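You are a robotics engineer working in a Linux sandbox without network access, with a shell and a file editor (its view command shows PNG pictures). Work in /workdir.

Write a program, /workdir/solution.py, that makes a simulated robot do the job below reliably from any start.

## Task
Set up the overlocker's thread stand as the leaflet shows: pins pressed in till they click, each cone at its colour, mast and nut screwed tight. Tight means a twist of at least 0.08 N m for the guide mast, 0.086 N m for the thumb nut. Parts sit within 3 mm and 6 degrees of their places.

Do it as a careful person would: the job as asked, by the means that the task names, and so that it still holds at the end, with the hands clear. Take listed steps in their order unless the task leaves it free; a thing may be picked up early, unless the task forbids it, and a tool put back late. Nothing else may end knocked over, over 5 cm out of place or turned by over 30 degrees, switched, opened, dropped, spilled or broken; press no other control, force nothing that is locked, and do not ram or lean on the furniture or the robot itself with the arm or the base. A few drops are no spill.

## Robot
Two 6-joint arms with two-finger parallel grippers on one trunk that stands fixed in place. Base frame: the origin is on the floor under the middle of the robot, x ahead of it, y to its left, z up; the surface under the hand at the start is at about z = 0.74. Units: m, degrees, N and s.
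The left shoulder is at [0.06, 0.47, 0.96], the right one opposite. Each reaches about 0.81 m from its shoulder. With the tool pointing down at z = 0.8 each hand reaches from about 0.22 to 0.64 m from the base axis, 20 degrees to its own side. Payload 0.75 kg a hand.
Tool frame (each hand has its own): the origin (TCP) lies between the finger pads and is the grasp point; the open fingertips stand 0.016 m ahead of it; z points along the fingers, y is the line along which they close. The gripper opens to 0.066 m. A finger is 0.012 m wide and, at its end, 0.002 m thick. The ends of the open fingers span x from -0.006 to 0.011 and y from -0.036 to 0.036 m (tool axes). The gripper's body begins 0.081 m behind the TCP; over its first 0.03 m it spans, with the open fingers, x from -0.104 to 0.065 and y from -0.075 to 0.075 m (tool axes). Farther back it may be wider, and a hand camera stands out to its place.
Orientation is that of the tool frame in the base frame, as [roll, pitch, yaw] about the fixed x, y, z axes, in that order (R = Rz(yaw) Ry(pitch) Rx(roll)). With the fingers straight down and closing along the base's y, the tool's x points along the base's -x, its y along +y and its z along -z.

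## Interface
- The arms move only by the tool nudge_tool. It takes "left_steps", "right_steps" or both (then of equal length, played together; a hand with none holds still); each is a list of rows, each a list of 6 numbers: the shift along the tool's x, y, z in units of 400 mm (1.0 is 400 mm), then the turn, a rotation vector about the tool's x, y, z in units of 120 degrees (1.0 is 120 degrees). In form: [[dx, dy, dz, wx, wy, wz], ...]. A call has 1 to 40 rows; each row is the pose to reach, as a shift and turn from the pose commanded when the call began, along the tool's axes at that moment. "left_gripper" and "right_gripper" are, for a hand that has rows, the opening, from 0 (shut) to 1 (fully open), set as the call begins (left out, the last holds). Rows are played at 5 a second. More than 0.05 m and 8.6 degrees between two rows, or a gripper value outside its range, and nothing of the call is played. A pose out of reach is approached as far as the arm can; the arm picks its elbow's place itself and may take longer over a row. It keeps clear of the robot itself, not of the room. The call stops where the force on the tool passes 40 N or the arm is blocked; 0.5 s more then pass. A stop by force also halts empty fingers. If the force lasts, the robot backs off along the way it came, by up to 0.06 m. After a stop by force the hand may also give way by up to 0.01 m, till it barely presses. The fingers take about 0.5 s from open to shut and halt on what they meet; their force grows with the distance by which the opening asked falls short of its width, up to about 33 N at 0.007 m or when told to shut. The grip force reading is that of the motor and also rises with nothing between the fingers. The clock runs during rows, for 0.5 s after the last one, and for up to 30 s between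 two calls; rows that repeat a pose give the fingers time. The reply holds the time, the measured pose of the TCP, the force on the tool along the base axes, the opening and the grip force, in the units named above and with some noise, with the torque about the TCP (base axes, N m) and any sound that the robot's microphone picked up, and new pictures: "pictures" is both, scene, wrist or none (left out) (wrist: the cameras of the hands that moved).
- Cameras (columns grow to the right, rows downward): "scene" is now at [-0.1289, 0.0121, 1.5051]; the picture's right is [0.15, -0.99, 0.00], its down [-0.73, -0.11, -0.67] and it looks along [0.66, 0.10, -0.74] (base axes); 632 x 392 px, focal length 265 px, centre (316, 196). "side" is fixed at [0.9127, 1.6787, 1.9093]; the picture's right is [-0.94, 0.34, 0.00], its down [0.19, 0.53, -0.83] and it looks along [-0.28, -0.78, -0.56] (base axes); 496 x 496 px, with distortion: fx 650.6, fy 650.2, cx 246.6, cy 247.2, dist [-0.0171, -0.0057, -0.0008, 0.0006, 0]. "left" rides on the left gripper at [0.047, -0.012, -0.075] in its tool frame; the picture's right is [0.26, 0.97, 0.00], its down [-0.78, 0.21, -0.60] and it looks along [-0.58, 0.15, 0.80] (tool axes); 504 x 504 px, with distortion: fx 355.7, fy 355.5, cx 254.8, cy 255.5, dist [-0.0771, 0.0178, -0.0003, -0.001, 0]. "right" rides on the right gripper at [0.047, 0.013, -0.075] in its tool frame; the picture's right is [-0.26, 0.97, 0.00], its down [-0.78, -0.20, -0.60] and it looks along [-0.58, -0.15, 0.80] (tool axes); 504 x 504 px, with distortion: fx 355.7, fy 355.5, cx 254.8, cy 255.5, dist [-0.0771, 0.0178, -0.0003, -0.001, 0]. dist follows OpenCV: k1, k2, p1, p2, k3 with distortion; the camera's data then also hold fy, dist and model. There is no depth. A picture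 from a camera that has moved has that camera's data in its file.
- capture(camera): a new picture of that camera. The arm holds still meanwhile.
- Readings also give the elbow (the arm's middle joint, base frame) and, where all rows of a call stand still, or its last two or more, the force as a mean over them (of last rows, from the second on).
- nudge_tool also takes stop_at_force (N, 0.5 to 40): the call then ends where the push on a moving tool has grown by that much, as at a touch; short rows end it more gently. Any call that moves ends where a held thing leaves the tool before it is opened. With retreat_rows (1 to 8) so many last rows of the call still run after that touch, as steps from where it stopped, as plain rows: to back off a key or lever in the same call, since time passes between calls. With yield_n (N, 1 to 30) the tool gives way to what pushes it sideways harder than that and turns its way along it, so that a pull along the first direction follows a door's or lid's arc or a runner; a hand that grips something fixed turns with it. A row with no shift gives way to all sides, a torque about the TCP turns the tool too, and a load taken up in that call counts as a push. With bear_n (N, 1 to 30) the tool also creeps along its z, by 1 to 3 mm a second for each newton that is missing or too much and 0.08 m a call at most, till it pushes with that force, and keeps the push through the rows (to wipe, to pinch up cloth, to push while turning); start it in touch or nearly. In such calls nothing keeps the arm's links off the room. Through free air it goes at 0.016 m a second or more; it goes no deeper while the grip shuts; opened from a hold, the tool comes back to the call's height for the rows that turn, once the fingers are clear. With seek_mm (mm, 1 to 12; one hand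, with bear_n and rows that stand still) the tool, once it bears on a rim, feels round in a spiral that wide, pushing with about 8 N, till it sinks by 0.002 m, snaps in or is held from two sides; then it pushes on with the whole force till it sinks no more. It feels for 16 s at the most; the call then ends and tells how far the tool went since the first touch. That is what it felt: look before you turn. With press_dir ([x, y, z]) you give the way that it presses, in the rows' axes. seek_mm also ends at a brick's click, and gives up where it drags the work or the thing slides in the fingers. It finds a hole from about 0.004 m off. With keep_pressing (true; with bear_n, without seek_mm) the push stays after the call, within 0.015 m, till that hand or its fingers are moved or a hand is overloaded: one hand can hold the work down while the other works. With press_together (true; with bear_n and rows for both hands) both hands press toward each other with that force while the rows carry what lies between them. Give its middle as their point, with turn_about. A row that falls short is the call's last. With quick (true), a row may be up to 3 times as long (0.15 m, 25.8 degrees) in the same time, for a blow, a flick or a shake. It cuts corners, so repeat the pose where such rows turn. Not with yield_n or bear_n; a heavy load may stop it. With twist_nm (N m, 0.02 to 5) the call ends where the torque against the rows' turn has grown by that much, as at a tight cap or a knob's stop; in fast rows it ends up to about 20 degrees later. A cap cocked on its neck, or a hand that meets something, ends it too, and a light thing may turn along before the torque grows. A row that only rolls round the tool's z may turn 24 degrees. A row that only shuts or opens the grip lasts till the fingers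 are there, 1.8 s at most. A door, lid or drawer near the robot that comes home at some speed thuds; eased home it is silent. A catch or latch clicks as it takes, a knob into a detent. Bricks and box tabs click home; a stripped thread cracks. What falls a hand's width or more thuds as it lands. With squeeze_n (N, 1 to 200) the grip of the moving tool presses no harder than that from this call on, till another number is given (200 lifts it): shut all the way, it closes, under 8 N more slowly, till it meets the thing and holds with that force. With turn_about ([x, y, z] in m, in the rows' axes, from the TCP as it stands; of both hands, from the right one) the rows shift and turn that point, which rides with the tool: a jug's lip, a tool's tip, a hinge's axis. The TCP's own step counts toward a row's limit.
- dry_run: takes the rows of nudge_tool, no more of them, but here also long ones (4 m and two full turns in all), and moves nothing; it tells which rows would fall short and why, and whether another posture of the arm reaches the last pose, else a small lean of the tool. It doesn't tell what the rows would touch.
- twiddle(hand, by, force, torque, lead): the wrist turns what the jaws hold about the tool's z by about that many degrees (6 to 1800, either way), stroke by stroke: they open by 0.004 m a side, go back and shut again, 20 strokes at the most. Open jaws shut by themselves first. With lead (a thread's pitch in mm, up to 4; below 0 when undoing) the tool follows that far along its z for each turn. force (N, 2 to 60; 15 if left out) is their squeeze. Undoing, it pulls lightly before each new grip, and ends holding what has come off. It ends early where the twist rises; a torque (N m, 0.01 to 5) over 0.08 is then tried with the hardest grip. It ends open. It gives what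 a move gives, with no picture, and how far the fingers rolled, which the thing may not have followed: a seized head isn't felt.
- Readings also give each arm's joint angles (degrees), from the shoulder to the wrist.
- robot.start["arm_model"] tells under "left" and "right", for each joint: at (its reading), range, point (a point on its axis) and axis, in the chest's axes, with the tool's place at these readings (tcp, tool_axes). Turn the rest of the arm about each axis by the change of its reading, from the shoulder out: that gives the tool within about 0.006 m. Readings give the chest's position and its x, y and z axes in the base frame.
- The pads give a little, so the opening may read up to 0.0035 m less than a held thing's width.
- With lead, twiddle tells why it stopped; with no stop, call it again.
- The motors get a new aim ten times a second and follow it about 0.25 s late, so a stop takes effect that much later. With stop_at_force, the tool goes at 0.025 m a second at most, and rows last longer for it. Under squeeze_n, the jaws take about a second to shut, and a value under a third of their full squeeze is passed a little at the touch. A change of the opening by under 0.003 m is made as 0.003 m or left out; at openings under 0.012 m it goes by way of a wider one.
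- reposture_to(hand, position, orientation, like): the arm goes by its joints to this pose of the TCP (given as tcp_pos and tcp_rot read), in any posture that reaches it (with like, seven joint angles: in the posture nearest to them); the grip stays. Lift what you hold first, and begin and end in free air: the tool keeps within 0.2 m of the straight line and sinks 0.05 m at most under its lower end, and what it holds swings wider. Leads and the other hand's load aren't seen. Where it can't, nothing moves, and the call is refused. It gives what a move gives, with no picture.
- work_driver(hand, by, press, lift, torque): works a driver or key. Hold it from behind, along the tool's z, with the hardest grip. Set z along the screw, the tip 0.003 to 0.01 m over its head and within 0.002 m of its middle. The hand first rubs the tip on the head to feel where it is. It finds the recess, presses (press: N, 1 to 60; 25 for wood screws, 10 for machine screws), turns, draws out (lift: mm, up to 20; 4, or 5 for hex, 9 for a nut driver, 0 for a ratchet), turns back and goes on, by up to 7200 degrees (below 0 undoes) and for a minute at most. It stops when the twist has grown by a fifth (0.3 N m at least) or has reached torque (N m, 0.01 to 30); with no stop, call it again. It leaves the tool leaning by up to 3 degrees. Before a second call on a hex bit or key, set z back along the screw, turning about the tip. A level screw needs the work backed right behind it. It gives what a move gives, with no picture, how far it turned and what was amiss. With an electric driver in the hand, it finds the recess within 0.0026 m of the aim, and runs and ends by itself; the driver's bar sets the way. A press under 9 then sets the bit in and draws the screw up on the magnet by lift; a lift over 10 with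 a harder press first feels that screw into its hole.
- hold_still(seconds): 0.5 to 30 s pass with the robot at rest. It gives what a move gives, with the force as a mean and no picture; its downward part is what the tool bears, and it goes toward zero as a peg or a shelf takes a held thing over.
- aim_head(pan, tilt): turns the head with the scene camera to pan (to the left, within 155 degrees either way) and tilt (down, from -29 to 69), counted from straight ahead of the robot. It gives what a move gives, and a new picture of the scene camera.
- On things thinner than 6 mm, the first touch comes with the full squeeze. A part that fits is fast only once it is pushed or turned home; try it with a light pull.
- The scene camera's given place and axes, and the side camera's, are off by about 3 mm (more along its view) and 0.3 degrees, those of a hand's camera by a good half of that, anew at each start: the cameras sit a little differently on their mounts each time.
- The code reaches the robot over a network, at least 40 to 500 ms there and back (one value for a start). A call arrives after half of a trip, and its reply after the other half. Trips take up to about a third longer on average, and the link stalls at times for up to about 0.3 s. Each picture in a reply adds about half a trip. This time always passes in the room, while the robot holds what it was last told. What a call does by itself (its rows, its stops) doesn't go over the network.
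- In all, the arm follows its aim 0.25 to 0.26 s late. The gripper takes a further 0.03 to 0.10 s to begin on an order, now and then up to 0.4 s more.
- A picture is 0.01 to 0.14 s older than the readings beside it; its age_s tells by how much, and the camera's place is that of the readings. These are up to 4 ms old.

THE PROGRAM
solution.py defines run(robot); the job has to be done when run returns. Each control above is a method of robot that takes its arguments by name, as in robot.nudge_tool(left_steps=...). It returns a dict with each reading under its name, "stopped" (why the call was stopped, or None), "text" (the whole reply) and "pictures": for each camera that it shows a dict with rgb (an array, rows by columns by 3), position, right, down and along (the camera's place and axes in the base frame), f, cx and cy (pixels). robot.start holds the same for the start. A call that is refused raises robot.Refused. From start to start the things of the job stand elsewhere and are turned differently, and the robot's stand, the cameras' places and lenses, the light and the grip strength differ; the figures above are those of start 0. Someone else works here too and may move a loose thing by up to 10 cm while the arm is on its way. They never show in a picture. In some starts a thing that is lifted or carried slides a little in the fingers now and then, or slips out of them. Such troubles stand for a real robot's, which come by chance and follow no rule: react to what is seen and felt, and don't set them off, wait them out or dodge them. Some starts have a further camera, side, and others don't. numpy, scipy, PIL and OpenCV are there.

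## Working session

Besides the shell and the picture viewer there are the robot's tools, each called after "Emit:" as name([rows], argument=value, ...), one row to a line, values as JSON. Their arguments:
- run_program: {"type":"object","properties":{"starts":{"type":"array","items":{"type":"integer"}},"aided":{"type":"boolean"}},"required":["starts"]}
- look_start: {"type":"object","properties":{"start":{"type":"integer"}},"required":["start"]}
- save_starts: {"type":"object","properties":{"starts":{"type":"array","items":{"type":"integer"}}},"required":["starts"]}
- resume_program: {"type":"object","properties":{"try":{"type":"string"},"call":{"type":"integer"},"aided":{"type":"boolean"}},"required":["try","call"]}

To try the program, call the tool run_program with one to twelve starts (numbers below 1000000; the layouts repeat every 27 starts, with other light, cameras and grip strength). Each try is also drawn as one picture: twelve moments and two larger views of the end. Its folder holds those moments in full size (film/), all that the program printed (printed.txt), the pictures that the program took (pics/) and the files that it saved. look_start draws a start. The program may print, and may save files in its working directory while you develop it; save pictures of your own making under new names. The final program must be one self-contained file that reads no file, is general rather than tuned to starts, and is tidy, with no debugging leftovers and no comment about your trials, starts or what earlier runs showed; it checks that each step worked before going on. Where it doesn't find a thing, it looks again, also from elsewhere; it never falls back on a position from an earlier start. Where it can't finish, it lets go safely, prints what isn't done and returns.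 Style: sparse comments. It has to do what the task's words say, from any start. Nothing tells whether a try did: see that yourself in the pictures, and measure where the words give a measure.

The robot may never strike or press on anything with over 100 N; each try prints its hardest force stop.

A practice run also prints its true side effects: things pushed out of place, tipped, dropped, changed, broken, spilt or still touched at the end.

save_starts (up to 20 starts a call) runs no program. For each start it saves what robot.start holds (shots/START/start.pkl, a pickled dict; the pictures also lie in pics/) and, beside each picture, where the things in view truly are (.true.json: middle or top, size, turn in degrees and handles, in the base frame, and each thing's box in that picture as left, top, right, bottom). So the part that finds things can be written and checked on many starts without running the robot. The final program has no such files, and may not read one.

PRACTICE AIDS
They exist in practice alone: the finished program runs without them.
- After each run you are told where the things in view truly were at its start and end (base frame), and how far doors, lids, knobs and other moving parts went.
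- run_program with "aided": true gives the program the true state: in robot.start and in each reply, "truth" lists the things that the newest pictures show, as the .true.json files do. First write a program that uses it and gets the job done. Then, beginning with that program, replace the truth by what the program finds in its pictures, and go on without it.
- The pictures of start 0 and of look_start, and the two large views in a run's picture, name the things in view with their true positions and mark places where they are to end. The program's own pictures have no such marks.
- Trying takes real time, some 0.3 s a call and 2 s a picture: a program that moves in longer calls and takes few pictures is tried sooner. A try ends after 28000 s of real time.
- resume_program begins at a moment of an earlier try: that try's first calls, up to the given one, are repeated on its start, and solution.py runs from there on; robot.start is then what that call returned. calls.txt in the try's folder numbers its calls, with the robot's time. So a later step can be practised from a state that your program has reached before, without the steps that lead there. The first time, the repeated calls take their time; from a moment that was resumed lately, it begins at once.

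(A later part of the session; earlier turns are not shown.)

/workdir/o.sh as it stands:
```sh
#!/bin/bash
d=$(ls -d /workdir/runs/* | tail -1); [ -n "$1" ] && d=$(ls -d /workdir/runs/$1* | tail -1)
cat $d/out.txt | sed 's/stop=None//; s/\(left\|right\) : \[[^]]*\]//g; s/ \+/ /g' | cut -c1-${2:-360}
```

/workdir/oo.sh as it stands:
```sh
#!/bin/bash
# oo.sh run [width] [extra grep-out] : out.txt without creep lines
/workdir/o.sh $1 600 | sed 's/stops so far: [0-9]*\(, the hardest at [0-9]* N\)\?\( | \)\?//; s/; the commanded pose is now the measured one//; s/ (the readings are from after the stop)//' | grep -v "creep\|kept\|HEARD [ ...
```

```bash
cd /workdir && ./oo.sh 047_start35 170 "anchor\|haul\|stock\| held " | sed -n '/STEP put nut 1/,$p' | head -105
```

```text
STEP put nut 1 of 1 in its place
fetch nut 0 [5.0] 1695.5
pick nut right tilt 45 (49, (0.74), ([-0.03, -0.68, 0.35]), 'T:-2.1,1.1,z0.3,tilt0/0.0') None
 gripped 0.0282 26.2 [-1.47 1.31 -0.81]
 try [-0.22 0.16 -5.37] [ 8.2 12.7 3.9]
 in [-0.22 0.15 -5.48] [6.5 8.3 3.5]
 sits nut 81 0.6 [0.48 0.14 5.49] [ 1.39 -2.59 -0.01] T:0.3,0.4,z0.5,tilt0/2.9
 left nut T:0.4,0.3,z6.0,tilt0/0.0
CHECKPOINT nut1 1007 1741.0
STEP set the guide straight
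 askew 91 0.96 -0.2 [0.46 0.74 0.12] T:0.7,0.5,z0.2,tilt7/6.4 yaw0
 stroke 150 [ 0.69 0.13 21.63] 0.0288 0.04 150 [-0.59 -0.14 1.88] 0
 stroke 150 [-0.66 0.15 2.42] 0.0288 0.06 150 [-0.96 -0.32 0.87] 0
 stroke 46 [-1.47 0.32 1.2 ] 0.0291 0.01 46 [-1.69 0.74 2.47] 0
 askew 91 0.95 -0.8 [0.43 0.72 0.18] T:1.0,0.1,z0.1,tilt7/5.3 yaw-1
 stroke 150 [ 1.36 -2.66 22.56] 0.0288 0.03 150 [-0.7 -0.26 1.26] 0
 stroke 129 [-1.96 0.55 1.48] 0.0291 0.04 129 [-0.28 -0.26 -3.52] 0
 askew 78 0.85 -2.0 [0.39 0.64 0.21] T:1.1,0.9,z-0.3,tilt6/5.0 yaw-2
 stroke 150 [ 0.05 0.73 22.6 ] 0.0288 0.01 150 [ 0.3 -0.78 -4.08] 0
 stroke 104 [-1.89 0.66 -5.93] 0.0297 -0.01 103 [-1.16 -0.87 -5.87] 0
 askew 39 0.87 -86.7 [1.19 0.63 0.23] T:0.6,-1.3,z0.2,tilt3/3.0 yaw-86
 stroke 120 [ 2.18 -2.96 23.39] 0.0291 0.05 120 [-1.26 -0.35 -3.78] 0
 askew 75 0.77 -86.9 [1.06 0.56 0.15] T:0.5,-0.5,z1.0,tilt1/3.0 yaw-87
 HEARD 1114 stopped in row 19 (left hand): the torque grew by the amount asked
 stroke 118 [-1.31 0.84 16.72] 0.0291 -0.13 54 [-1.09 0.04 -3.31] 1
 T:-0.6,0.3,z-0.0,tilt0/0.0 [('uide', -130.0, 0), ('mast', -82.0, 0), (' nut', 131.0, 0)]
 HEARD 1119 stopped in row 6 (left hand): the torque grew by the amount asked
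 stroke 24 [-1.25 -0.22 -3.17] 0.0288 -0.09 -5 [-1.14 -0.21 -3.62] 2
 T:-0.6,0.3,z-0.0,tilt0/0.0 [('uide', -130.0, 0), ('mast', -82.0, 0), (' nut', 131.0, 0)]
 askew 112 0.96 -86.1 [0.47 0.54 0.33] T:0.5,0.8,z0.1,tilt0/0.9 yaw-87
 stroke -75 [ 0.37 0.94 28.21] 0.0288 -0.08 -75 [-0.58 0.07 -2.7 ] 0
 askew 88 0.93 69.9 [0.59 0.27 0.25] T:-0.8,0.5,z0.6,tilt0/0.9 yaw69
swing 5.3 left [-0.06 -0.06 0. ] 50
 lead [ 3.36 -2.02 1.49] -0.9 [ 4.1 -11.7 -1.8] 0.0177
 lead [ 2.44 -2.76 1.18] -1.8 [-2.1 -1.3 -4.4] 0.018
 lead [-0.13 -1.91 -1.86] -1.8 [-2.8 4. -4.8] 0.0177
 lead [-0.94 -0.93 -3.94] -1.1 [-2.5 5.2 -2.7] 0.0177
 lead [-0.8 0.19 -4.97] -0.0 [-2.1 3.1 0.6] 0.0177
 askew 91 0.94 23.4 [0.67 0.51 0.1 ] T:0.6,0.9,z0.2,tilt0/0.7 yaw23
swing 0.7 left [-0.09 -0.06 0. ] 1
 lead [ 0.27 1.63 -1.23] 1.4 [ 8.4 -11.7 2.4] 0.0168
 lead [0.69 0.03 0.06] 0.5 [ 9.3 -11.5 1.2] 0.0168
 askew 93 0.96 2.0 [0.5 0.7 0.1] T:0.3,0.9,z0.1,tilt0/1.2 yaw2
CHECKPOINT set 1182 2062.9
STEP screw the nut tight
 HEARD 1191 stopped in row 14 (left hand): the torque grew by the amount asked
 stroke 150 [-0.7 -0.7 23.1] 0.0291 -0.1 -33 [-2.08 -0.49 -0.81] 1
 T:-0.6,0.3,z-0.0,tilt0/0.0 [('uide', -130.0, 0), ('mast', -82.0, 0), (' nut', 131.0, 0)]
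 HEARD 1196 stopped in row 8 (left hand): the torque grew by the amount asked
 stroke 24 [-1.49 -0.52 -0.71] 0.0288 -0.05 0 [-1.68 0.34 -0.69] 2
 T:-0.6,0.3,z-0.0,tilt0/0.0 [('uide', -130.0, 0), ('mast', -82.0, 0), (' nut', 131.0, 0)]
CHECKPOINT nutT 1200 2093.0
STEP check the stand
 askew 56 0.93 -86.1 [0.94 0.72 0.4 ] T:0.6,0.6,z0.4,tilt0/1.4 yaw-87
TROUBLE check the stand : the guide is askew @ inspect 1202
RECOVER
 base found 458 0.94 [ 0.06 -0.1 -0.04]
 sits guide 249 0.83 [-1.07 -0.68 -0.59] [ 0.02 1.54 -0.91] T:1.1,0.7,z0.3,tilt0/0.8 yaw-87
CHECKPOINT rec1230 1230 2141.7
STEP set the guide straight
 askew 73 0.72 -86.7 [1.08 1.02 0.44] T:0.3,-0.1,z0.6,tilt0/1.8 yaw-87
 stroke -75 [ 0.83 -0.03 22.37] 0.0285 -0.07 -75 [-1.63 -0.23 -1.16] 0
 askew 86 0.93 69.4 [0.59 0.27 0.25] T:-0.5,0.5,z0.7,tilt0/0.8 yaw69
swing 5.0 left [-0.06 -0.06 0. ] 50
 lead [ 0.47 0.48 -0.83] 0.6 [ 4.5 -11.8 -1.5] 0.0177
 askew 92 0.95 25.0 [0.68 0.5 0.1 ] T:-0.1,1.2,z1.0,tilt0/0.6 yaw25
swing 0.7 left [-0.09 -0.06 0. ] 1
 lead [-0.02 0.57 -0.47] 0.4 [ 7.6 -10.1 1.3] 0.0186
 askew 92 0.95 2.2 [0.51 0.7 0.11] T:0.2,0.8,z0.3,tilt0/1.4 yaw2
CHECKPOINT set 1285 2236.0
STEP screw the nut tight
 HEARD 1296 stopped in row 14 (left hand): the torque grew by the amount asked
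 stroke 150 [ 0.68 -0.48 22.87] 0.0291 -0.1 -32 [-3.7 0.05 -2.74] 1
 T:-0.6,0.3,z-0.0,tilt0/0.0 [('uide', -122.0, 0), ('mast', -74.0, 0), (' nut', 139.0, 0)]
 HEARD 1301 stopped in row 6 (left hand): the torque grew by the amount asked
 stroke 24 [-1.72 -0.01 -2.69] 0.0285 -0.16 -7 [-0.97 -0.2 -2.59] 2
 T:-0.6,0.3,z-0.0,tilt0/0.0 [('uide', -130.0, 0), ('mast', -82.0, 0), (' nut', 131.0, 0)]
CHECKPOINT nutT 1305 2267.5
STEP check the stand
 askew 56 0.93 -86.0 [0.94 0.72 0.4 ] T:0.7,0.7,z0.3,tilt0/1.5 yaw-87
TROUBLE check the stand : the guide is askew @ inspect 1307
RECOVER
 base found 437 0.98 [-0.71 0.31 0.05]
 sits guide 278 0.82 [-0.46 -0.91 -0.47] [-0.2 1.73 -1.07] T:0.4,0.9,z0.1,tilt0/0.9 yaw-87
CHECKPOINT rec1333 1333 2312.0
STEP set the guide straight
 askew 94 0.98 -86.7 [0.63 0.46 0.12] T:0.7,0.2,z-0.6,tilt0/0.7 yaw-87
 stroke -75 [ 1.01 -0.73 23.34] 0.0285 -0.05 -75 [-0.73 -0.52 -1.43] 0
 askew 86 0.91 69.1 [0.6 0.27 0.25] T:-0.6,0.5,z0.4,tilt0/0.9 yaw69
swing 4.7 left [-0.06 -0.06 0. ] 50
 lead [-1.07 0.33 -1.16] -0.0 [ 5.7 -10.1 -2.7] 0.018
 askew 91 0.95 23.6 [0.65 0.5 0.1 ] T:0.3,1.1,z-0.2,tilt0/0.5 yaw23
swing 0.7 left [-0.09 -0.06 0. ] 1
 lead [-0.98 0.22 0.39] -0.5 [ 8.9 -10.5 1.4] 0.0171
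 askew 93 0.96 1.4 [0.47 0.66 0.1 ] T:0.4,0.8,z-0.3,tilt0/0.4 yaw1
CHECKPOINT set 1385 2401.4
STEP screw the nut tight
 HEARD 1396 stopped in row 13 (left hand): the torque grew by the amount asked
 stroke 150 [ 0.51 -0.97 22.78] 0.0291 -0.12 -28 [-3.25 -0.02 -3.44] 1
 T:-0.6,0.3,z0.0,tilt0/0.0 [('uide', -130.0, 0), ('mast', -82.0, 0), (' nut', 131.0, 0)]
 HEARD 1408 stopped in row 6 (left hand): the torque grew by the amount asked
 stroke 24 [-2.35 0.11 -3.64] 0.0288 -0.11 -6 [ 0.39 -0.88 -2.38] 2
 T:-0.6,0.3,z0.0,tilt0/0.0 [('uide', -130.0, 0), ('mast', -82.0, 0), (' nut', 131.0, 0)]
CHECKPOINT nutT 1412 2442.3
STEP check the stand
```

```bash
cd /workdir && for d in runs/042_start* runs/047_start*; do grep -q "askew" $d/out.txt || continue; echo -n "$(basename $d): "; sed 's/np.float64//g' $d/out.txt | awk '/STEP screw the mast/{m=1} /STEP put pin 1/{m=0} m&&/mast., /{match($0,/mast., [-0-9.]*/); printf "M%s ", substr($0,RSTART+7,RLENGTH-9)} /STEP set the guide/{g=1} g&&/askew [0-9]/{match($0,/tilt[^ ]*/); printf "[%s %s] ", $4, substr($0,RSTART+4,RLENGTH-4)} g&&/^  stroke/{printf "s%s ", $2} g&&/^swing/{printf "SW "} g&&/mast., /{match($0,/mast., [-0-9.]*/); printf "M%s", substr($0,RSTART+7,RLENGTH-9); match($0,/nut., [-0-9.]*/); printf "N%s ", substr($0,RSTART+6,RLENGTH-8)} /STEP screw the nut/{printf "| "} /TROUBLE check/{exit}'; echo; done | cut -c1-400
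```

```text
042_start1: M33 M101 M164 M-142 M-22 M-24 [-1.1 7/6.2] s150 M-24N-158 s150 M-24N-100 s41 M-24N178 [-1.1 7/6.4] s150 M-24N-131 s150 M-24N-70 s46 M-24N-162 [-5.6 5/4.6] s150 M-24N-101 s78 M-24N99 [-24.8 2/1.6] SW [0.3 2/3.4] s144 M-24N176 [-1.0 0/0.1] | s150 M-24N148 s24 M-23N146 [0.1 0/0.2] 
042_start10: M-70 M-8 M53 M113 M-129 M-132 [0.2 6/5.9] s150 M-132N-43 s150 M-132N18 s17 M-132N-17 [0.2 6/5.8] s150 M-132N46 s150 M-132N107 s15 M-132N77 [-0.6 6/5.5] s150 M-132N141 s141 M-132N-140 [-25.3 2/1.7] SW [0.0 2/1.9] | s150 M-132N-79 s150 M-132N-105 s24 M-132N-104 [-0.8 0/0.6] 
042_start12: M-77 M-13 M43 M104 M-133 M-134 [1.0 7/6.2] s150 M-134N173 s150 M-134N-127 s42 M-134N145 [0.0 7/6.6] s150 M-134N-158 s150 M-134N-98 s46 M-134N170 [-3.8 5/4.7] s150 M-134N-130 s83 M-134N63 [-22.2 2/1.8] SW [-0.2 2/3.7] s150 M-134N116 s19 M-133N99 s24 M-135N97 [-1.9 0/0.2] [-1.9 0/0.4] 
042_start14: M-56 M10 M79 M131 M-107 M-111 [0.3 6/4.9] s150 M-111N112 s99 M-111N-78 [0.1 6/6.4] s150 M-111N-35 s150 M-111N21 s46 M-111N-72 [-0.5 7/6.2] s150 M-111N-8 s150 M-111N52 s38 M-111N-17 [-33.5 2/0.7] SW [0.5 2/3.4] s148 M-111N60 s24 M-110N59 [-0.8 0/0.2] [-0.7 0/0.4] 
042_start4: M-69 M-8 M54 M115 M-123 M-128 [0.5 6/6.2] s150 M-128N57 s150 M-128N116 s38 M-128N42 [0.6 6/5.8] s150 M-128N101 s150 M-128N163 s12 M-128N139 [-1.4 6/2.9] s110 M-128N-83 [-15.5 4/3.4] s144 M-128N-10 [-23.0 2/1.7] SW [0.5 2/2.3] s72 M-128N-157 [-0.2 1/1.5] | s150 M-127N-10 s24 M-128N-11 [-1.4 0/1.4] 
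042_start5: M-33 M26 M86 M148 M-92 M-93 [-111.2 90/0.1] [161.6 90/6.1] [-2.7 90/6.5] [158.3 90/2.4] [-97.4 90/0.0] [152.1 90/2.1] 
042_start6: M-48 M15 M77 M138 M-109 M-107 [1.6 7/6.8] s150 M-107N78 s150 M-107N145 s46 M-107N54 [2.0 7/6.8] s150 M-107N117 s150 M-107N177 s46 M-107N84 [0.3 6/6.3] s150 M-107N146 s150 M-107N-153 s45 M-107N116 [-15.2 1/1.7] SW [0.3 1/2.0] | s150 M-109N-45 s24 M-109N-43 [-1.8 0/0.8] 
042_start7: M-10 M53 M115 M173 M-70 M-69 [2.4 7/6.6] s150 M-69N95 s150 M-69N147 s46 M-69N58 [3.1 7/6.4] s150 M-69N115 s150 M-69N174 s46 M-69N83 [1.1 5/5.4] s150 M-69N144 s134 M-69N-126 [-20.0 1/0.7] SW [0.2 1/3.7] s150 M-72N25 s24 M-72N23 [-3.8 0/0.7] s-75 M79N174 [146.7 0/0.8] SW [101.3 0/0.3] SW [55.3 0/0.4] SW [10.3 0/0.6] SW [1.2 0/1.7] | s150 M-72N22 s24 M-72N22 [-4.1 0/1.0] [-4.2 0/1.0] s-75
047_start27: M-127 M-128 [0.7 6/4.7] s150 s84 [1.5 7/5.7] s150 s150 s7 [1.5 7/4.6] s150 s78 [-20.2 4/3.6] s150 s10 [-21.7 2/1.6] SW [-0.1 2/2.4] s78 [-0.6 1/0.4] SW [0.7 1/0.9] | s150 M-129N-121 s24 M-129N-125 [-0.7 0/0.7] 
047_start35: M-82 M-82 [-0.2 7/6.4] s150 s150 s46 [-0.8 7/5.3] s150 s129 [-2.0 6/5.0] s150 s104 [-86.7 3/3.0] s120 [-86.9 1/3.0] s118 M-82N131 s24 M-82N131 [-86.1 0/0.9] s-75 [69.9 0/0.9] SW [23.4 0/0.7] SW [2.0 0/1.2] | s150 M-82N131 s24 M-82N131 [-86.1 0/1.4] 
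047_start36: M-118 M-118 [0.7 7/5.2] s150 s123 [1.2 7/6.5] s150 s150 s46 [0.9 6/5.8] s150 s150 s13 [-19.2 2/0.7] SW [0.7 2/3.4] s146 [-3.0 0/0.1] SW [1.0 0/0.4] | s150 M-119N17 s24 M-117N18 [-1.5 0/0.5] 
047_start38: M-131 M-133 [-0.1 7/6.1] s150 s150 s31 [-0.6 7/6.4] s150 s150 s46 [-2.8 6/6.0] s150 s150 s22 [-23.4 1/1.6] SW [1.2 2/2.3] s71 [0.8 0/0.3] | s150 M-133N10 s24 M-133N4 [1.0 0/1.9] 
047_start42: M-104 M-103 [-0.4 6/6.0] s150 s150 s23 [-0.4 6/5.4] s150 s135 [-0.6 6/5.4] s150 s131 [-28.7 3/1.5] SW [-0.2 3/2.2] s65 [-1.1 2/1.1] SW [0.9 2/1.4] | s150 M-106N174 s24 M-106N174 [-2.0 0/0.2] 
```

```bash
cd /workdir; ./oo.sh 047_start30 150 "anchor\|stroke\|haul\| held \|base found\|  press " | sed 's/, (.holder.*//' | sed -n '/TROUBLE put pin 1 of 4 in its place : the pin has not stayed in its place @ mount 757/,$p' | grep -v "sits pin [0-9]* 0\.[12]" | head -120
```

```text
TROUBLE put pin 1 of 4 in its place : the pin has not stayed in its place @ mount 757
RECOVER
stock [('pin', [613.0, 201.0, 746.0], 0)
stock [('pin', [613.0, 201.0, 746.0], 0)
CHECKPOINT rec792 792 1555.5
STEP put pin 1 of 4 in its place
fetch pin 1 [9.8] 1555.5
pick pin left tilt 50 (62, (0.59), ([10.6 , 7.69, -2.93]), 'T:-29.4,-176.3,z6.7,tilt90/89.7') None
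 gripped 0.0 25.7 [-0.26 -2.09 7.07]
TROUBLE put pin 1 of 4 in its place : the pin is not in the fingers @ mount/fetch/pick/grasp 808
RECOVER
stock [('pin', [613.0, 201.0, 746.0], 0)
stock [('pin', [613.0, 201.0, 746.0], 0)
CHECKPOINT rec843 843 1681.9
STEP put pin 1 of 4 in its place
fetch pin 1 [6.4] 1681.9
pick pin right tilt 70 (58, (0.69), ([-1.69, -2.18, 2.1 ]), 'T:0.4,1.2,z2.0,tilt90/89.8') None
 gripped 0.0065 33.0 [0.91 1.33 0.55]
 try [ 0.4 -0.53 -4.37] [-1.4 -0.3 4.6]
 press 3.0 [-0.41 -0.78 -3.27] [0.29 0.9 ] [-0.6 -9.8 6.7]
 press 5.5 [-0.39 -0.18 -5. ] [0.57 1.44] [-2.3 -8.7 9.8]
 press 8.0 [-0.6 -0.02 -7.42] [0.85 1.57] [-1.3 -7. 10.7]
 HEARD 879 heard: snap
 press 10.5 [-0.7 -0.13 -9.77] [1.27 1.58] [-0.4 -3.2 12.2]
 sits pin 67 0.86 [-0.28 0.1 0.47] [-0.19 -0.25 -0. ] T:0.2,-0.6,z-0.5,tilt1/0.3
 left pin T:-0.3,-0.3,z-0.0,tilt1/0.0
CHECKPOINT pin1 884 1766.9
STEP put pin 2 of 4 in its place
fetch pin 2 [3.5] 1766.9
pick pin left tilt 45 (61, (0.87), ([-0.1 , -0.14, 0.16]), 'T:-0.3,-0.2,z-0.3,tilt0/0.1') None
 gripped 0.0067 33.6 [ 0.93 -0.2 0.49]
 try [-0.16 0.43 -4.12] [-0.8 1.5 2.5]
 press 3.0 [ 0.77 0.39 -1.76] [-0.32 -0.4 ] [ 1.1 -0.2 8.2]
 press 5.5 [ 1.3 -0.17 -1.83] [-0.86 -0.67] [ 9.1 -6.3 13.3]
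 press 8.0 [ 1.24 -0.19 -1.93] [-1.76 -0.55] [ 2.5 -1.2 17.5]
 press 10.5 [ 1.07 -0.2 -1.9 ] [-2.63 -0.42] [ 5.1 -3.2 21.2]
 sits pin 60 0.73 [-0.23 -0.49 6.82] [ 1.12 1.04 -0. ] T:-0.3,-6.2,z3.2,tilt9/1.5
 left pin T:0.3,-7.5,z10.0,tilt9/0.0
CHECKPOINT pin2 919 1845.4
STEP press pin 2 home
tamp 2.0 right 15
 sits pin 42 0.44 [ 0.33 -0.21 -5.99] [ 3.08 -1. 0. ] T:0.8,-4.9,z16.1,tilt9/3.2
 press 3.0 [ -3.16 -4.76 -11.42] [1.18 2.39] [-11. -11.5 0.8]
 press 5.5 [ -2.48 -4.06 -18.56] [3.4 5.72] [-8.4 -7.8 2.4]
 tamped [ -2.5 -4. -23.86] False
TROUBLE press pin 2 home : the pin has not clicked @ tamp 934
RECOVER
 sits pin 86 0.4 [ 0.25 -0.37 10.62] [ 2.87 -0.31 -0.01] T:1.3,-6.9,z-0.6,tilt12/2.9
stock [('holder', [321.0, -258.0, 740.0], 0)
 sits pin 81 0.37 [ 0.22 0.11 10.58] [ 2.7 -0.35 -0.01] T:1.4,-7.5,z-0.5,tilt12/2.7
stock [('holder', [321.0, -258.0, 740.0], 0)
 sits pin 81 0.38 [ 0.3 -0.49 12.81] [ 2.52 -0.46 -0.01] T:1.4,-7.1,z-2.8,tilt12/2.6
stock [('holder', [321.0, -258.0, 740.0], 0)
CHECKPOINT rec975 975 1963.8
STEP put pin 2 of 4 in its place
fetch pin 0 [8.0] 1963.8
pick pin left tilt 45 (59, (0.58), ([12.42, 16.48, 3.25]), 'T:37.8,-90.4,z36.6,tilt12/89.6') None
 gripped 0.0 22.7 [-0.6 -1.18 -1.47]
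TROUBLE put pin 2 of 4 in its place : the pin is not in the fingers @ mount/fetch/pick/grasp 990
RECOVER
 sits pin 93 0.42 [ 0.15 -0.42 10.38] [2.31 1.18 0.01] T:-0.8,-7.3,z-0.3,tilt12/2.6
stock [('pin', [184.0, 126.0, 740.0], 5)
 sits pin 68 0.36 [-0.43 0.33 9.71] [ 2.24 -1.98 -0.01] T:57.2,48.2,z-9.6,tilt0/3.0
 sits pin 78 0.41 [-0.29 -0.57 -2.17] [2.78 1.19 0.01] T:-0.3,-6.8,z12.2,tilt12/3.0
stock [('pin', [184.0, 126.0, 740.0], 5)
CHECKPOINT rec1024 1024 2073.0
STEP press pin 2 home
tamp 4.4 right 30
 sits pin 27 0.36 [-0.82 -0.17 -5.6 ] [2.97 2.19 0.01] T:-0.6,-7.0,z15.7,tilt12/3.7
TROUBLE press pin 2 home : the pin is not in its hole @ tamp 1029
RECOVER
 sits pin 57 0.34 [-0.33 0.52 9.07] [ 2.25 3.11 -0. ] T:53.1,48.0,z-9.0,tilt0/3.8
 sits pin 80 0.37 [ 0.08 -0.49 10.6 ] [2.54 0.99 0. ] T:-0.6,-7.1,z-0.5,tilt12/2.7
stock [('pin', [446.0, -63.0, 758.0], 9)
 sits pin 57 0.34 [-0.33 0.52 9.07] [ 2.25 3.11 -0. ] T:53.1,48.0,z-9.0,tilt0/3.8
 sits pin 66 0.44 [-0.07 0.18 8.85] [-3.13 1.69 0.01] T:-1.0,-12.2,z1.2,tilt12/3.6
stock [('holder', [323.0, 114.0, 740.0], 0)
CHECKPOINT rec1065 1065 2177.7
STEP press pin 2 home
tamp 4.8 right 1
 sits pin 42 0.42 [0.14 0.33 7.96] [ 0.23 -1.67 0. ] T:1.5,-9.7,z2.1,tilt12/1.7
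 press 3.0 [ 0.57 -0.89 -0.04] [ 0.76 -0.08] [ 5.5 6.2 -0.8]
 press 5.5 [-1.55 -3.25 -1.9 ] [0.36 0.54] [-8.5 -9. -3.7]
 press 8.0 [-0.57 -2.11 -3.09] [1.44 2.82] [-13.4 -15.1 -1.2]
 press 10.5 [ -0.69 -2.09 -10.17] [1.84 4.29] [-13.2 -15.4 -0.8]
 press 13.0 [ -1.25 -2.73 -17.17] [2.33 5.76] [-13.4 -15.9 -0.9]
 tamped [-1.82 -3.18 1.16] True
CHECKPOINT tamp2 1082 2216.2
STEP put pin 3 of 4 in its place
fetch pin 3 [10.9] 2216.2
pick pin right tilt 70 (60, (0.7), ([-0.89, 0.71, -0.38]), 'T:0.6,-1.5,z1.7,tilt90/90.2') None
 gripped 0.0065 33.0 [0.85 0.44 0.58]
 HEARD 1098 heard: thud, thud
 try [-0.53 1.74 0.22] [-7.1 -4.9 9.2]
 try [0.54 2.14 0.42] [-12.4 -7.2 8.4]
 try [0.49 1.55 2.68] [-11.9 -6.5 9. ]
 try [-0.26 3.49 0.11] [-14.3 -7.4 9.7]
 try [-0.15 1.59 1.5 ] [-10.3 -4.7 9.2]
 try [1.57 2.36 0.72] [5.3 1.4 5.4]
 try [ 0.43 0.72 -3.12] [-14. -6.7 8.9]
 press 3.0 [-0.17 -0.32 -3.3 ] [-0.64 -1.1 ] [6.5 4.3 4.9]
 press 5.5 [ 0.36 -0.62 -4.25] [-0.52 -0.87] [2.4 2.6 9.1]
 HEARD 1224 heard: snap
 press 8.0 [-0.43 -1.62 -9.41] [-0.78 -0.44] [-4.1 -1.8 12. ]
 sits pin 58 0.75 [-0.11 0.72 14.43] [ 1.25 -0.01 -0. ] T:0.1,-1.5,z-14.4,tilt178/1.2
 left pin T:-0.0,-1.8,z-0.0,tilt178/0.0
CHECKPOINT pin3 1229 2452.7
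STEP put pin 4 of 4 in its place
fetch pin 0 [inf] 2452.7
aside pin 10.9 left [ 0.3 -0.01 0.74]
pick pin left tilt 80 (59, (0.69), ([-1.8 , -2.44, -0.36]), 'T:54.6,-59.0,z33.9,tilt178/91.6') None
 gripped 0.0068 32.8 [ 3.92 -3.54 5.42]
TROUBLE put pin 4 of 4 in its place : the pin has slipped out of the fingers @ mount/fetch/set_aside/pick/line/follow/play/<genexpr>/send 1244
RECOVER
stock [('holder', [321.0, -258.0, 740.0], 0)
stock [('holder', [321.0, -258.0, 740.0], 0)
CHECKPOINT rec1280 1280 2578.9
STEP put pin 4 of 4 in its place
fetch pin 0 [inf] 2578.9
TROUBLE put pin 4 of 4 in its place : no pin can be taken to its place @ mount/fetch 1280
```

```bash
cd /workdir && cp -r src bak/src_047 && wc -l src/*.py && cat src/a_geom.py src/b_arm.py
```

```text
   122 src/a_geom.py
   200 src/b_arm.py
   218 src/c_view.py
   164 src/d_parts.py
    74 src/dev.py
   217 src/e_find.py
   186 src/f_plan.py
    97 src/g_hands.py
   353 src/h_room.py
   351 src/i_handle.py
   276 src/j_job.py
  2258 total
"""Sets up an overlocker's thread stand in the leaflet's order, with two arms and their hand cameras."""
from collections import Counter, namedtuple
from copy import copy
from functools import partial
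from itertools import product

import cv2
import numpy as np
from scipy.spatial import ConvexHull
from scipy.spatial.transform import Rotation

TABLE = 0.74
UP = np.array([0.0, 0.0, 1.0])
RAD = np.pi / 180


class Trouble(Exception):
    """A step did not work."""


# ---------------------------------------------------------------- geometry

def rx(a):
    c, s = np.cos(a), np.sin(a)
    return np.array([[1, 0, 0], [0, c, -s], [0, s, c]])


def ry(a):
    c, s = np.cos(a), np.sin(a)
    return np.array([[c, 0, s], [0, 1, 0], [-s, 0, c]])


def rz(a):
    c, s = np.cos(a), np.sin(a)
    return np.array([[c, -s, 0], [s, c, 0], [0, 0, 1]])


def turn(w):
    return cv2.Rodrigues(np.asarray(w, float))[0]


def turn_of(R):
    return Rotation.from_matrix(R).as_rotvec()


def cross(a, b):
    a, b = np.asarray(a), np.asarray(b)
    return a[..., [1, 2, 0]] * b[..., [2, 0, 1]] - a[..., [2, 0, 1]] * b[..., [1, 2, 0]]


def norm(v):
    return np.linalg.norm(v, axis=-1)


def unit(v):
    v = np.asarray(v, float)
    return v / (norm(v)[..., None] + 1e-12)


def level(v):
    return unit(np.multiply(v, [1, 1, 0]))


def first(option):
    return option[0]


def wrap(a):
    return (a + np.pi) % (2 * np.pi) - np.pi


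class Pose:
    def __init__(self, p=(0, 0, 0), R=None):
        self.p = np.array(p, float)
        self.R = np.eye(3) if R is None else R

    def __matmul__(self, other):
        return Pose(self.p + self.R @ other.p, self.R @ other.R)

    def __call__(self, points):
        return np.asarray(points, float) @ self.R.T + self.p

    def inv(self):
        return Pose(-self.R.T @ self.p, self.R.T)

    def moved(self, shift, w=None):
        return Pose(self.p + shift, self.R if w is None else turn(w) @ self.R)

    def to(self, other):
        """Shift and turn, in the outer axes, that lead to the other pose."""
        return np.r_[other.p - self.p, turn_of(other.R @ self.R.T)]

    def toward(self, other, share):
        d = self.to(other) * share
        return self.moved(d[:3], d[3:])

    @property
    def axis(self):
        return self.R[:, 2]

    @property
    def yaw(self):
        return np.arctan2(self.R[1, 0], self.R[0, 0])

    @property
    def lean(self):
        return np.arccos(np.clip(self.R[2, 2], -1, 1))


def placed(pose, balls):
    return np.c_[pose(balls[:, :3]), balls[:, 3]]


def flat(x, y, yaw=0.0, z=TABLE):
    return Pose((x, y, z), rz(yaw))


def tool_axes(heading, tilt, roll=0.0):
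    """Fingers down, raised by tilt toward the heading; at roll 0 the camera is on the lower side."""
    return rz(heading) @ ry(-tilt) @ np.diag([-1.0, 1.0, -1.0]) @ rz(roll)


# ---------------------------------------------------------------- arms

UPPER_ARM = np.array([0.05955, 0.0, 0.3])
FOREARM = 0.3
WRIST = 0.2
FLANGE = np.array([[0.0, 0, 1], [0, 1, 0], [-1, 0, 0]])
JOINT_LOW = np.array([-120, -70, 24, -150, -95, -170]) * RAD
JOINT_HIGH = np.array([120, 68, 160, 150, 118, 170]) * RAD
OPEN = 0.066
PAD = np.array([0.004, 0.0, 0.0135])
# Corners of a finger, with y counted from its tip; then the hand's body as boxes.
FINGER = np.array([(x, y, z) for z, xs, ys in ((0.016, (-0.001, 0.009), (0, 0.002)), (-0.03, (-0.022, 0.02), (0.005, 0.02)),
                                               (-0.042, (-0.029, 0.028), (0.006, 0.026)), (-0.075, (-0.029, 0.028), (0.006, 0.03)))
                   for x in xs for y in ys])
BODY = np.array([[(-0.024, -0.075, -0.1), (0.024, 0.075, -0.072)], [(0.02, -0.028, -0.1), (0.066, 0.028, -0.066)],
                 [(-0.116, -0.028, -0.14), (-0.02, 0.028, -0.092)], [(-0.04, -0.032, -0.23), (0.03, 0.032, -0.09)]])
STIFFNESS = np.array([170, 120, 330, 80, 110, 12])
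# Each joint's sag and dead band: a fixed part, and a part per metre of the hand's lever.
SAG = np.array([[0, -0.25, 0.29, 0, 0, 0], [0, 3.34, 0.29, 5.6, 3.4, 0]]) * RAD
FRICTION = np.array([[0.1, 0.28, 0.42, 0.13, 0.23, 0.19], [0, 1.72, 0, 0, 0, 0]]) * RAD
# Calibration of an arm: joint offsets, then shift and turn of the camera, then of the arm's foot.
CAL_SPREAD = np.r_[np.array([0.5, 0.5, 0.6, 1.8, 1.8, 1.8]) * RAD,
                   [0.002] * 3, [0.2 * RAD] * 3, [0.002] * 3, [0.3 * RAD] * 3]


class Arm:
    """Kinematics of one arm. Joint angles are always as read; poses are true ones unless called read."""

    def __init__(self, name, start):
        self.name = name
        self.side = 1 if name == "left" else -1
        self.shoulder = np.array(start["arm_model"][name]["point"][1]) + start["chest position"]
        self.shoulder = self.shoulder.round(3)
        self.cal = np.zeros(18)
        self.read(start)
        self.aim = self.chain(self.q)[0]
        self.mount = self.aim.inv() @ camera_pose(start["pictures"][name])
        self.bias, self.way, self.unsure = np.zeros((2, 6)), np.zeros(6), True
        self.held = self.hold = self.drift = None
        self.failed = []
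        self.wood = np.array([0.26, -0.36])

    def chain(self, q):
        """Nominal tool pose, and the joints' places and axes."""
        s = self.side
        R1 = rz(-s * q[0])
        R2 = R1 @ ry(q[1])
        R3 = R2 @ ry(q[2] - np.pi / 2)
        R4 = R3 @ rx(-s * q[3])
        R5 = R4 @ ry(q[4])
        R6 = R5 @ rx(-s * q[5])
        elbow = self.shoulder + R2 @ UPPER_ARM
        wrist = elbow + R3[:, 0] * FOREARM
        places = np.array([self.shoulder, self.shoulder, elbow, wrist, wrist, wrist])
        axes = np.array([-s * UP, R1[:, 1], R1[:, 1], -s * R3[:, 0], R4[:, 1], -s * R5[:, 0]])
        return Pose(wrist + R6[:, 0] * WRIST, R6 @ FLANGE), places, axes

    def jacobian(self, q, point):
        _, places, axes = self.chain(q)
        return np.hstack([cross(axes, point - places), axes]).T

    def foot(self):
        return Pose(self.shoulder + self.cal[12:15], turn(self.cal[15:])) @ Pose(-self.shoulder)

    def pose(self, q=None):
        return self.foot() @ self.chain((self.q if q is None else q) + self.cal[:6])[0]

    def lens(self):
        return self.mount.moved(self.cal[6:9], self.cal[9:12])

    def camera(self, q=None):
        return self.pose(q) @ self.lens()

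    def camera_jacobian(self, q):
        tool = self.pose(q)
        p = tool(self.lens().p)
        J = np.zeros((6, 18))
        J[:, :6] = self.jacobian(q + self.cal[:6], p)
        J[:3, 6:9] = J[3:, 9:12] = tool.R
        J[:3, 12:15] = J[3:, 15:] = np.eye(3)
        J[:3, 15:] = cross(np.eye(3), p - self.shoulder).T
        return J

    def solve(self, pose, near=None):
        """Joint angles that put the tool at the pose, or None."""
        pose = self.foot().inv() @ pose
        d = pose.p - pose.axis * WRIST - self.shoulder
        heading, out, far, upper = np.arctan2(d[1], d[0]), np.hypot(d[0], d[1]), norm(d), norm(UPPER_ARM)
        c = (upper ** 2 + far ** 2 - FOREARM ** 2) / (2 * upper * far)
        if c >= 1:
            return None
        q1 = np.pi / 2 - np.arctan2(d[2], out) - np.arccos(c) - np.arctan2(UPPER_ARM[0], UPPER_ARM[2])
        elbow = ry(q1) @ UPPER_ARM
        dip = np.arctan2(elbow[2] - d[2], out - elbow[0])
        M = (rz(heading) @ ry(dip)).T @ pose.R @ FLANGE.T
        q3, q4, q5 = np.arctan2(M[1, 0], -M[2, 0]), np.arccos(np.clip(M[0, 0], -1, 1)), np.arctan2(M[0, 1], M[0, 2])
        s = self.side
        q = np.array([-s * heading, q1, dip + np.pi / 2 - q1, -s * q3, q4, -s * q5]) - self.cal[:6]
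        if near is not None:
            q[[3, 5]] = near[[3, 5]] + wrap(q[[3, 5]] - near[[3, 5]])
        return q if (q > JOINT_LOW).all() and (q < JOINT_HIGH).all() else None

    def read(self, reply):
        """Takes in a reply; the rounded joint angles are sharpened with the tool's pose."""
        n = self.name
        q = np.delete(reply[n + "_joint angles"], 2) * RAD
        told = Pose(reply[n + "_tcp_pos"], Rotation.from_euler("xyz", reply[n + "_tcp_rot"], degrees=True).as_matrix())
        weight = np.r_[[3.5] * 3, [0.8] * 3]
        J = self.jacobian(q, told.p) * weight[:, None]
        self.q = q + np.linalg.solve(J.T @ J + np.eye(6), J.T @ (self.chain(q)[0].to(told) * weight))
        self.opening = reply[n + "_opening"]
        self.force = np.array(reply[n + "_contact_force"])

    def heading(self, point):
        return np.arctan2(point[1] - self.shoulder[1], point[0] - self.shoulder[0])

    def aimed(self, point, heading, tilt, distance, roll=0.0, above=0.0):
        """Tool pose from which the camera sees the point at that distance, just clear of the fingertips."""
        R = tool_axes(heading, tilt, roll)
        sight = unit(np.array([0.0, 0.0, 0.016]) - self.mount.p + [0.03 + above, self.mount.p[1] * 0.6, 0])
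        return Pose(point - R @ (self.mount.p + sight * distance), R)

    def line(self, goal, step=0.02, q=None):
        """Joint angles along a straight line to the goal, or None."""
        q = self.q if q is None else q
        start = self.pose(q)
        d = start.to(goal)
        n = int(max(norm(d[:3]) / step, norm(d[3:]) / (5 * RAD))) + 1
        path = []
        for k in range(1, n + 1):
            nxt = self.solve(start.toward(goal, k / n), q)
            if nxt is None or np.abs(nxt - q).max() > 25 * RAD:
                return None
            path.append(q := nxt)
        return path

    def sweep(self, goal, q=None, step=0.035):
        """Joint angles along a straight line in joint space, easing in and out."""
        q = self.q if q is None else q
        places = np.array([self.chain(q + (goal - q) * k / 4)[0].p for k in range(5)])
        n = int(max(norm(np.diff(places, axis=0)).sum() / step, np.abs(goal - q).max() / (6.5 * RAD))) + 1
        if n > 2:
            share = np.cumsum(np.r_[0.5, np.ones(n - 1), 0.5]) / n
        else:
            share = np.arange(1, n + 1) / n
        return [q + (goal - q) * s for s in share]

    def lag(self, q, way):
        """How far the joints rest from their command, having last moved the given way."""
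        load = -self.jacobian(q, self.chain(q)[0]([0, 0, -0.1]))[2]
        sag = SAG[0] + SAG[1] * load + self.bias[0]
        return sag - way * (FRICTION[0] + FRICTION[1] * np.abs(load) + self.bias[1])

    def give(self, q, force):
        """How far the joints must be led for the tool to push with this force."""
        return force @ self.jacobian(q, self.chain(q)[0].p)[:3] / STIFFNESS

    def lead(self, path):
        """Commands for a path, and which joints it moves."""
        steps = np.diff(np.vstack([self.q, path]), axis=0)
        moved = np.abs(steps).sum(0) > 0.04 * RAD
        commands = []
        for q, step in zip(path, steps):
            self.way = np.where(moved & (np.abs(step) > 1e-5), np.sign(step), self.way)
            commands.append(q - self.lag(q, self.way))
        return commands, moved

    def learn(self, goal, moved):
        """Corrects the lag by where the joints came to rest."""
        miss = np.clip(self.q - goal, -1.5 * RAD, 1.5 * RAD) * moved
        self.bias[0] += miss * (1 if self.unsure else 0.4)
        self.bias[1] = np.clip(self.bias[1] - (0 if self.unsure else 0.1) * miss * self.way, -0.1 * RAD, 0.4 * RAD)
        self.unsure = False

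    def lose_aim(self):
        """After a stop the robot takes the measured pose for the commanded one."""
        self.aim, self.unsure = self.chain(self.q)[0], True
        self.bias[0] = 0

    def rows(self, commands):
        """Rows for nudge_tool, with steps put in where two commands lie too far apart."""
        poses, last = [], self.aim
        for q in commands:
            pose = self.chain(q)[0]
            d = last.to(pose)
            n = int(max(norm(d[:3]) / 0.049, norm(d[3:]) / (8.4 * RAD))) + 1
            poses += [last.toward(pose, k / n) for k in range(1, n + 1)]
            last = pose
        return poses

    def steps(self, poses):
        rows = [self.aim.inv() @ pose for pose in poses]
        return [np.r_[r.p / 0.4, turn_of(r.R) / (120 * RAD)].tolist() for r in rows]


def camera_pose(picture):
    u, _, v = np.linalg.svd(np.array([picture["right"], picture["down"], picture["along"]]).T)
    return Pose(picture["position"], u @ v)
```

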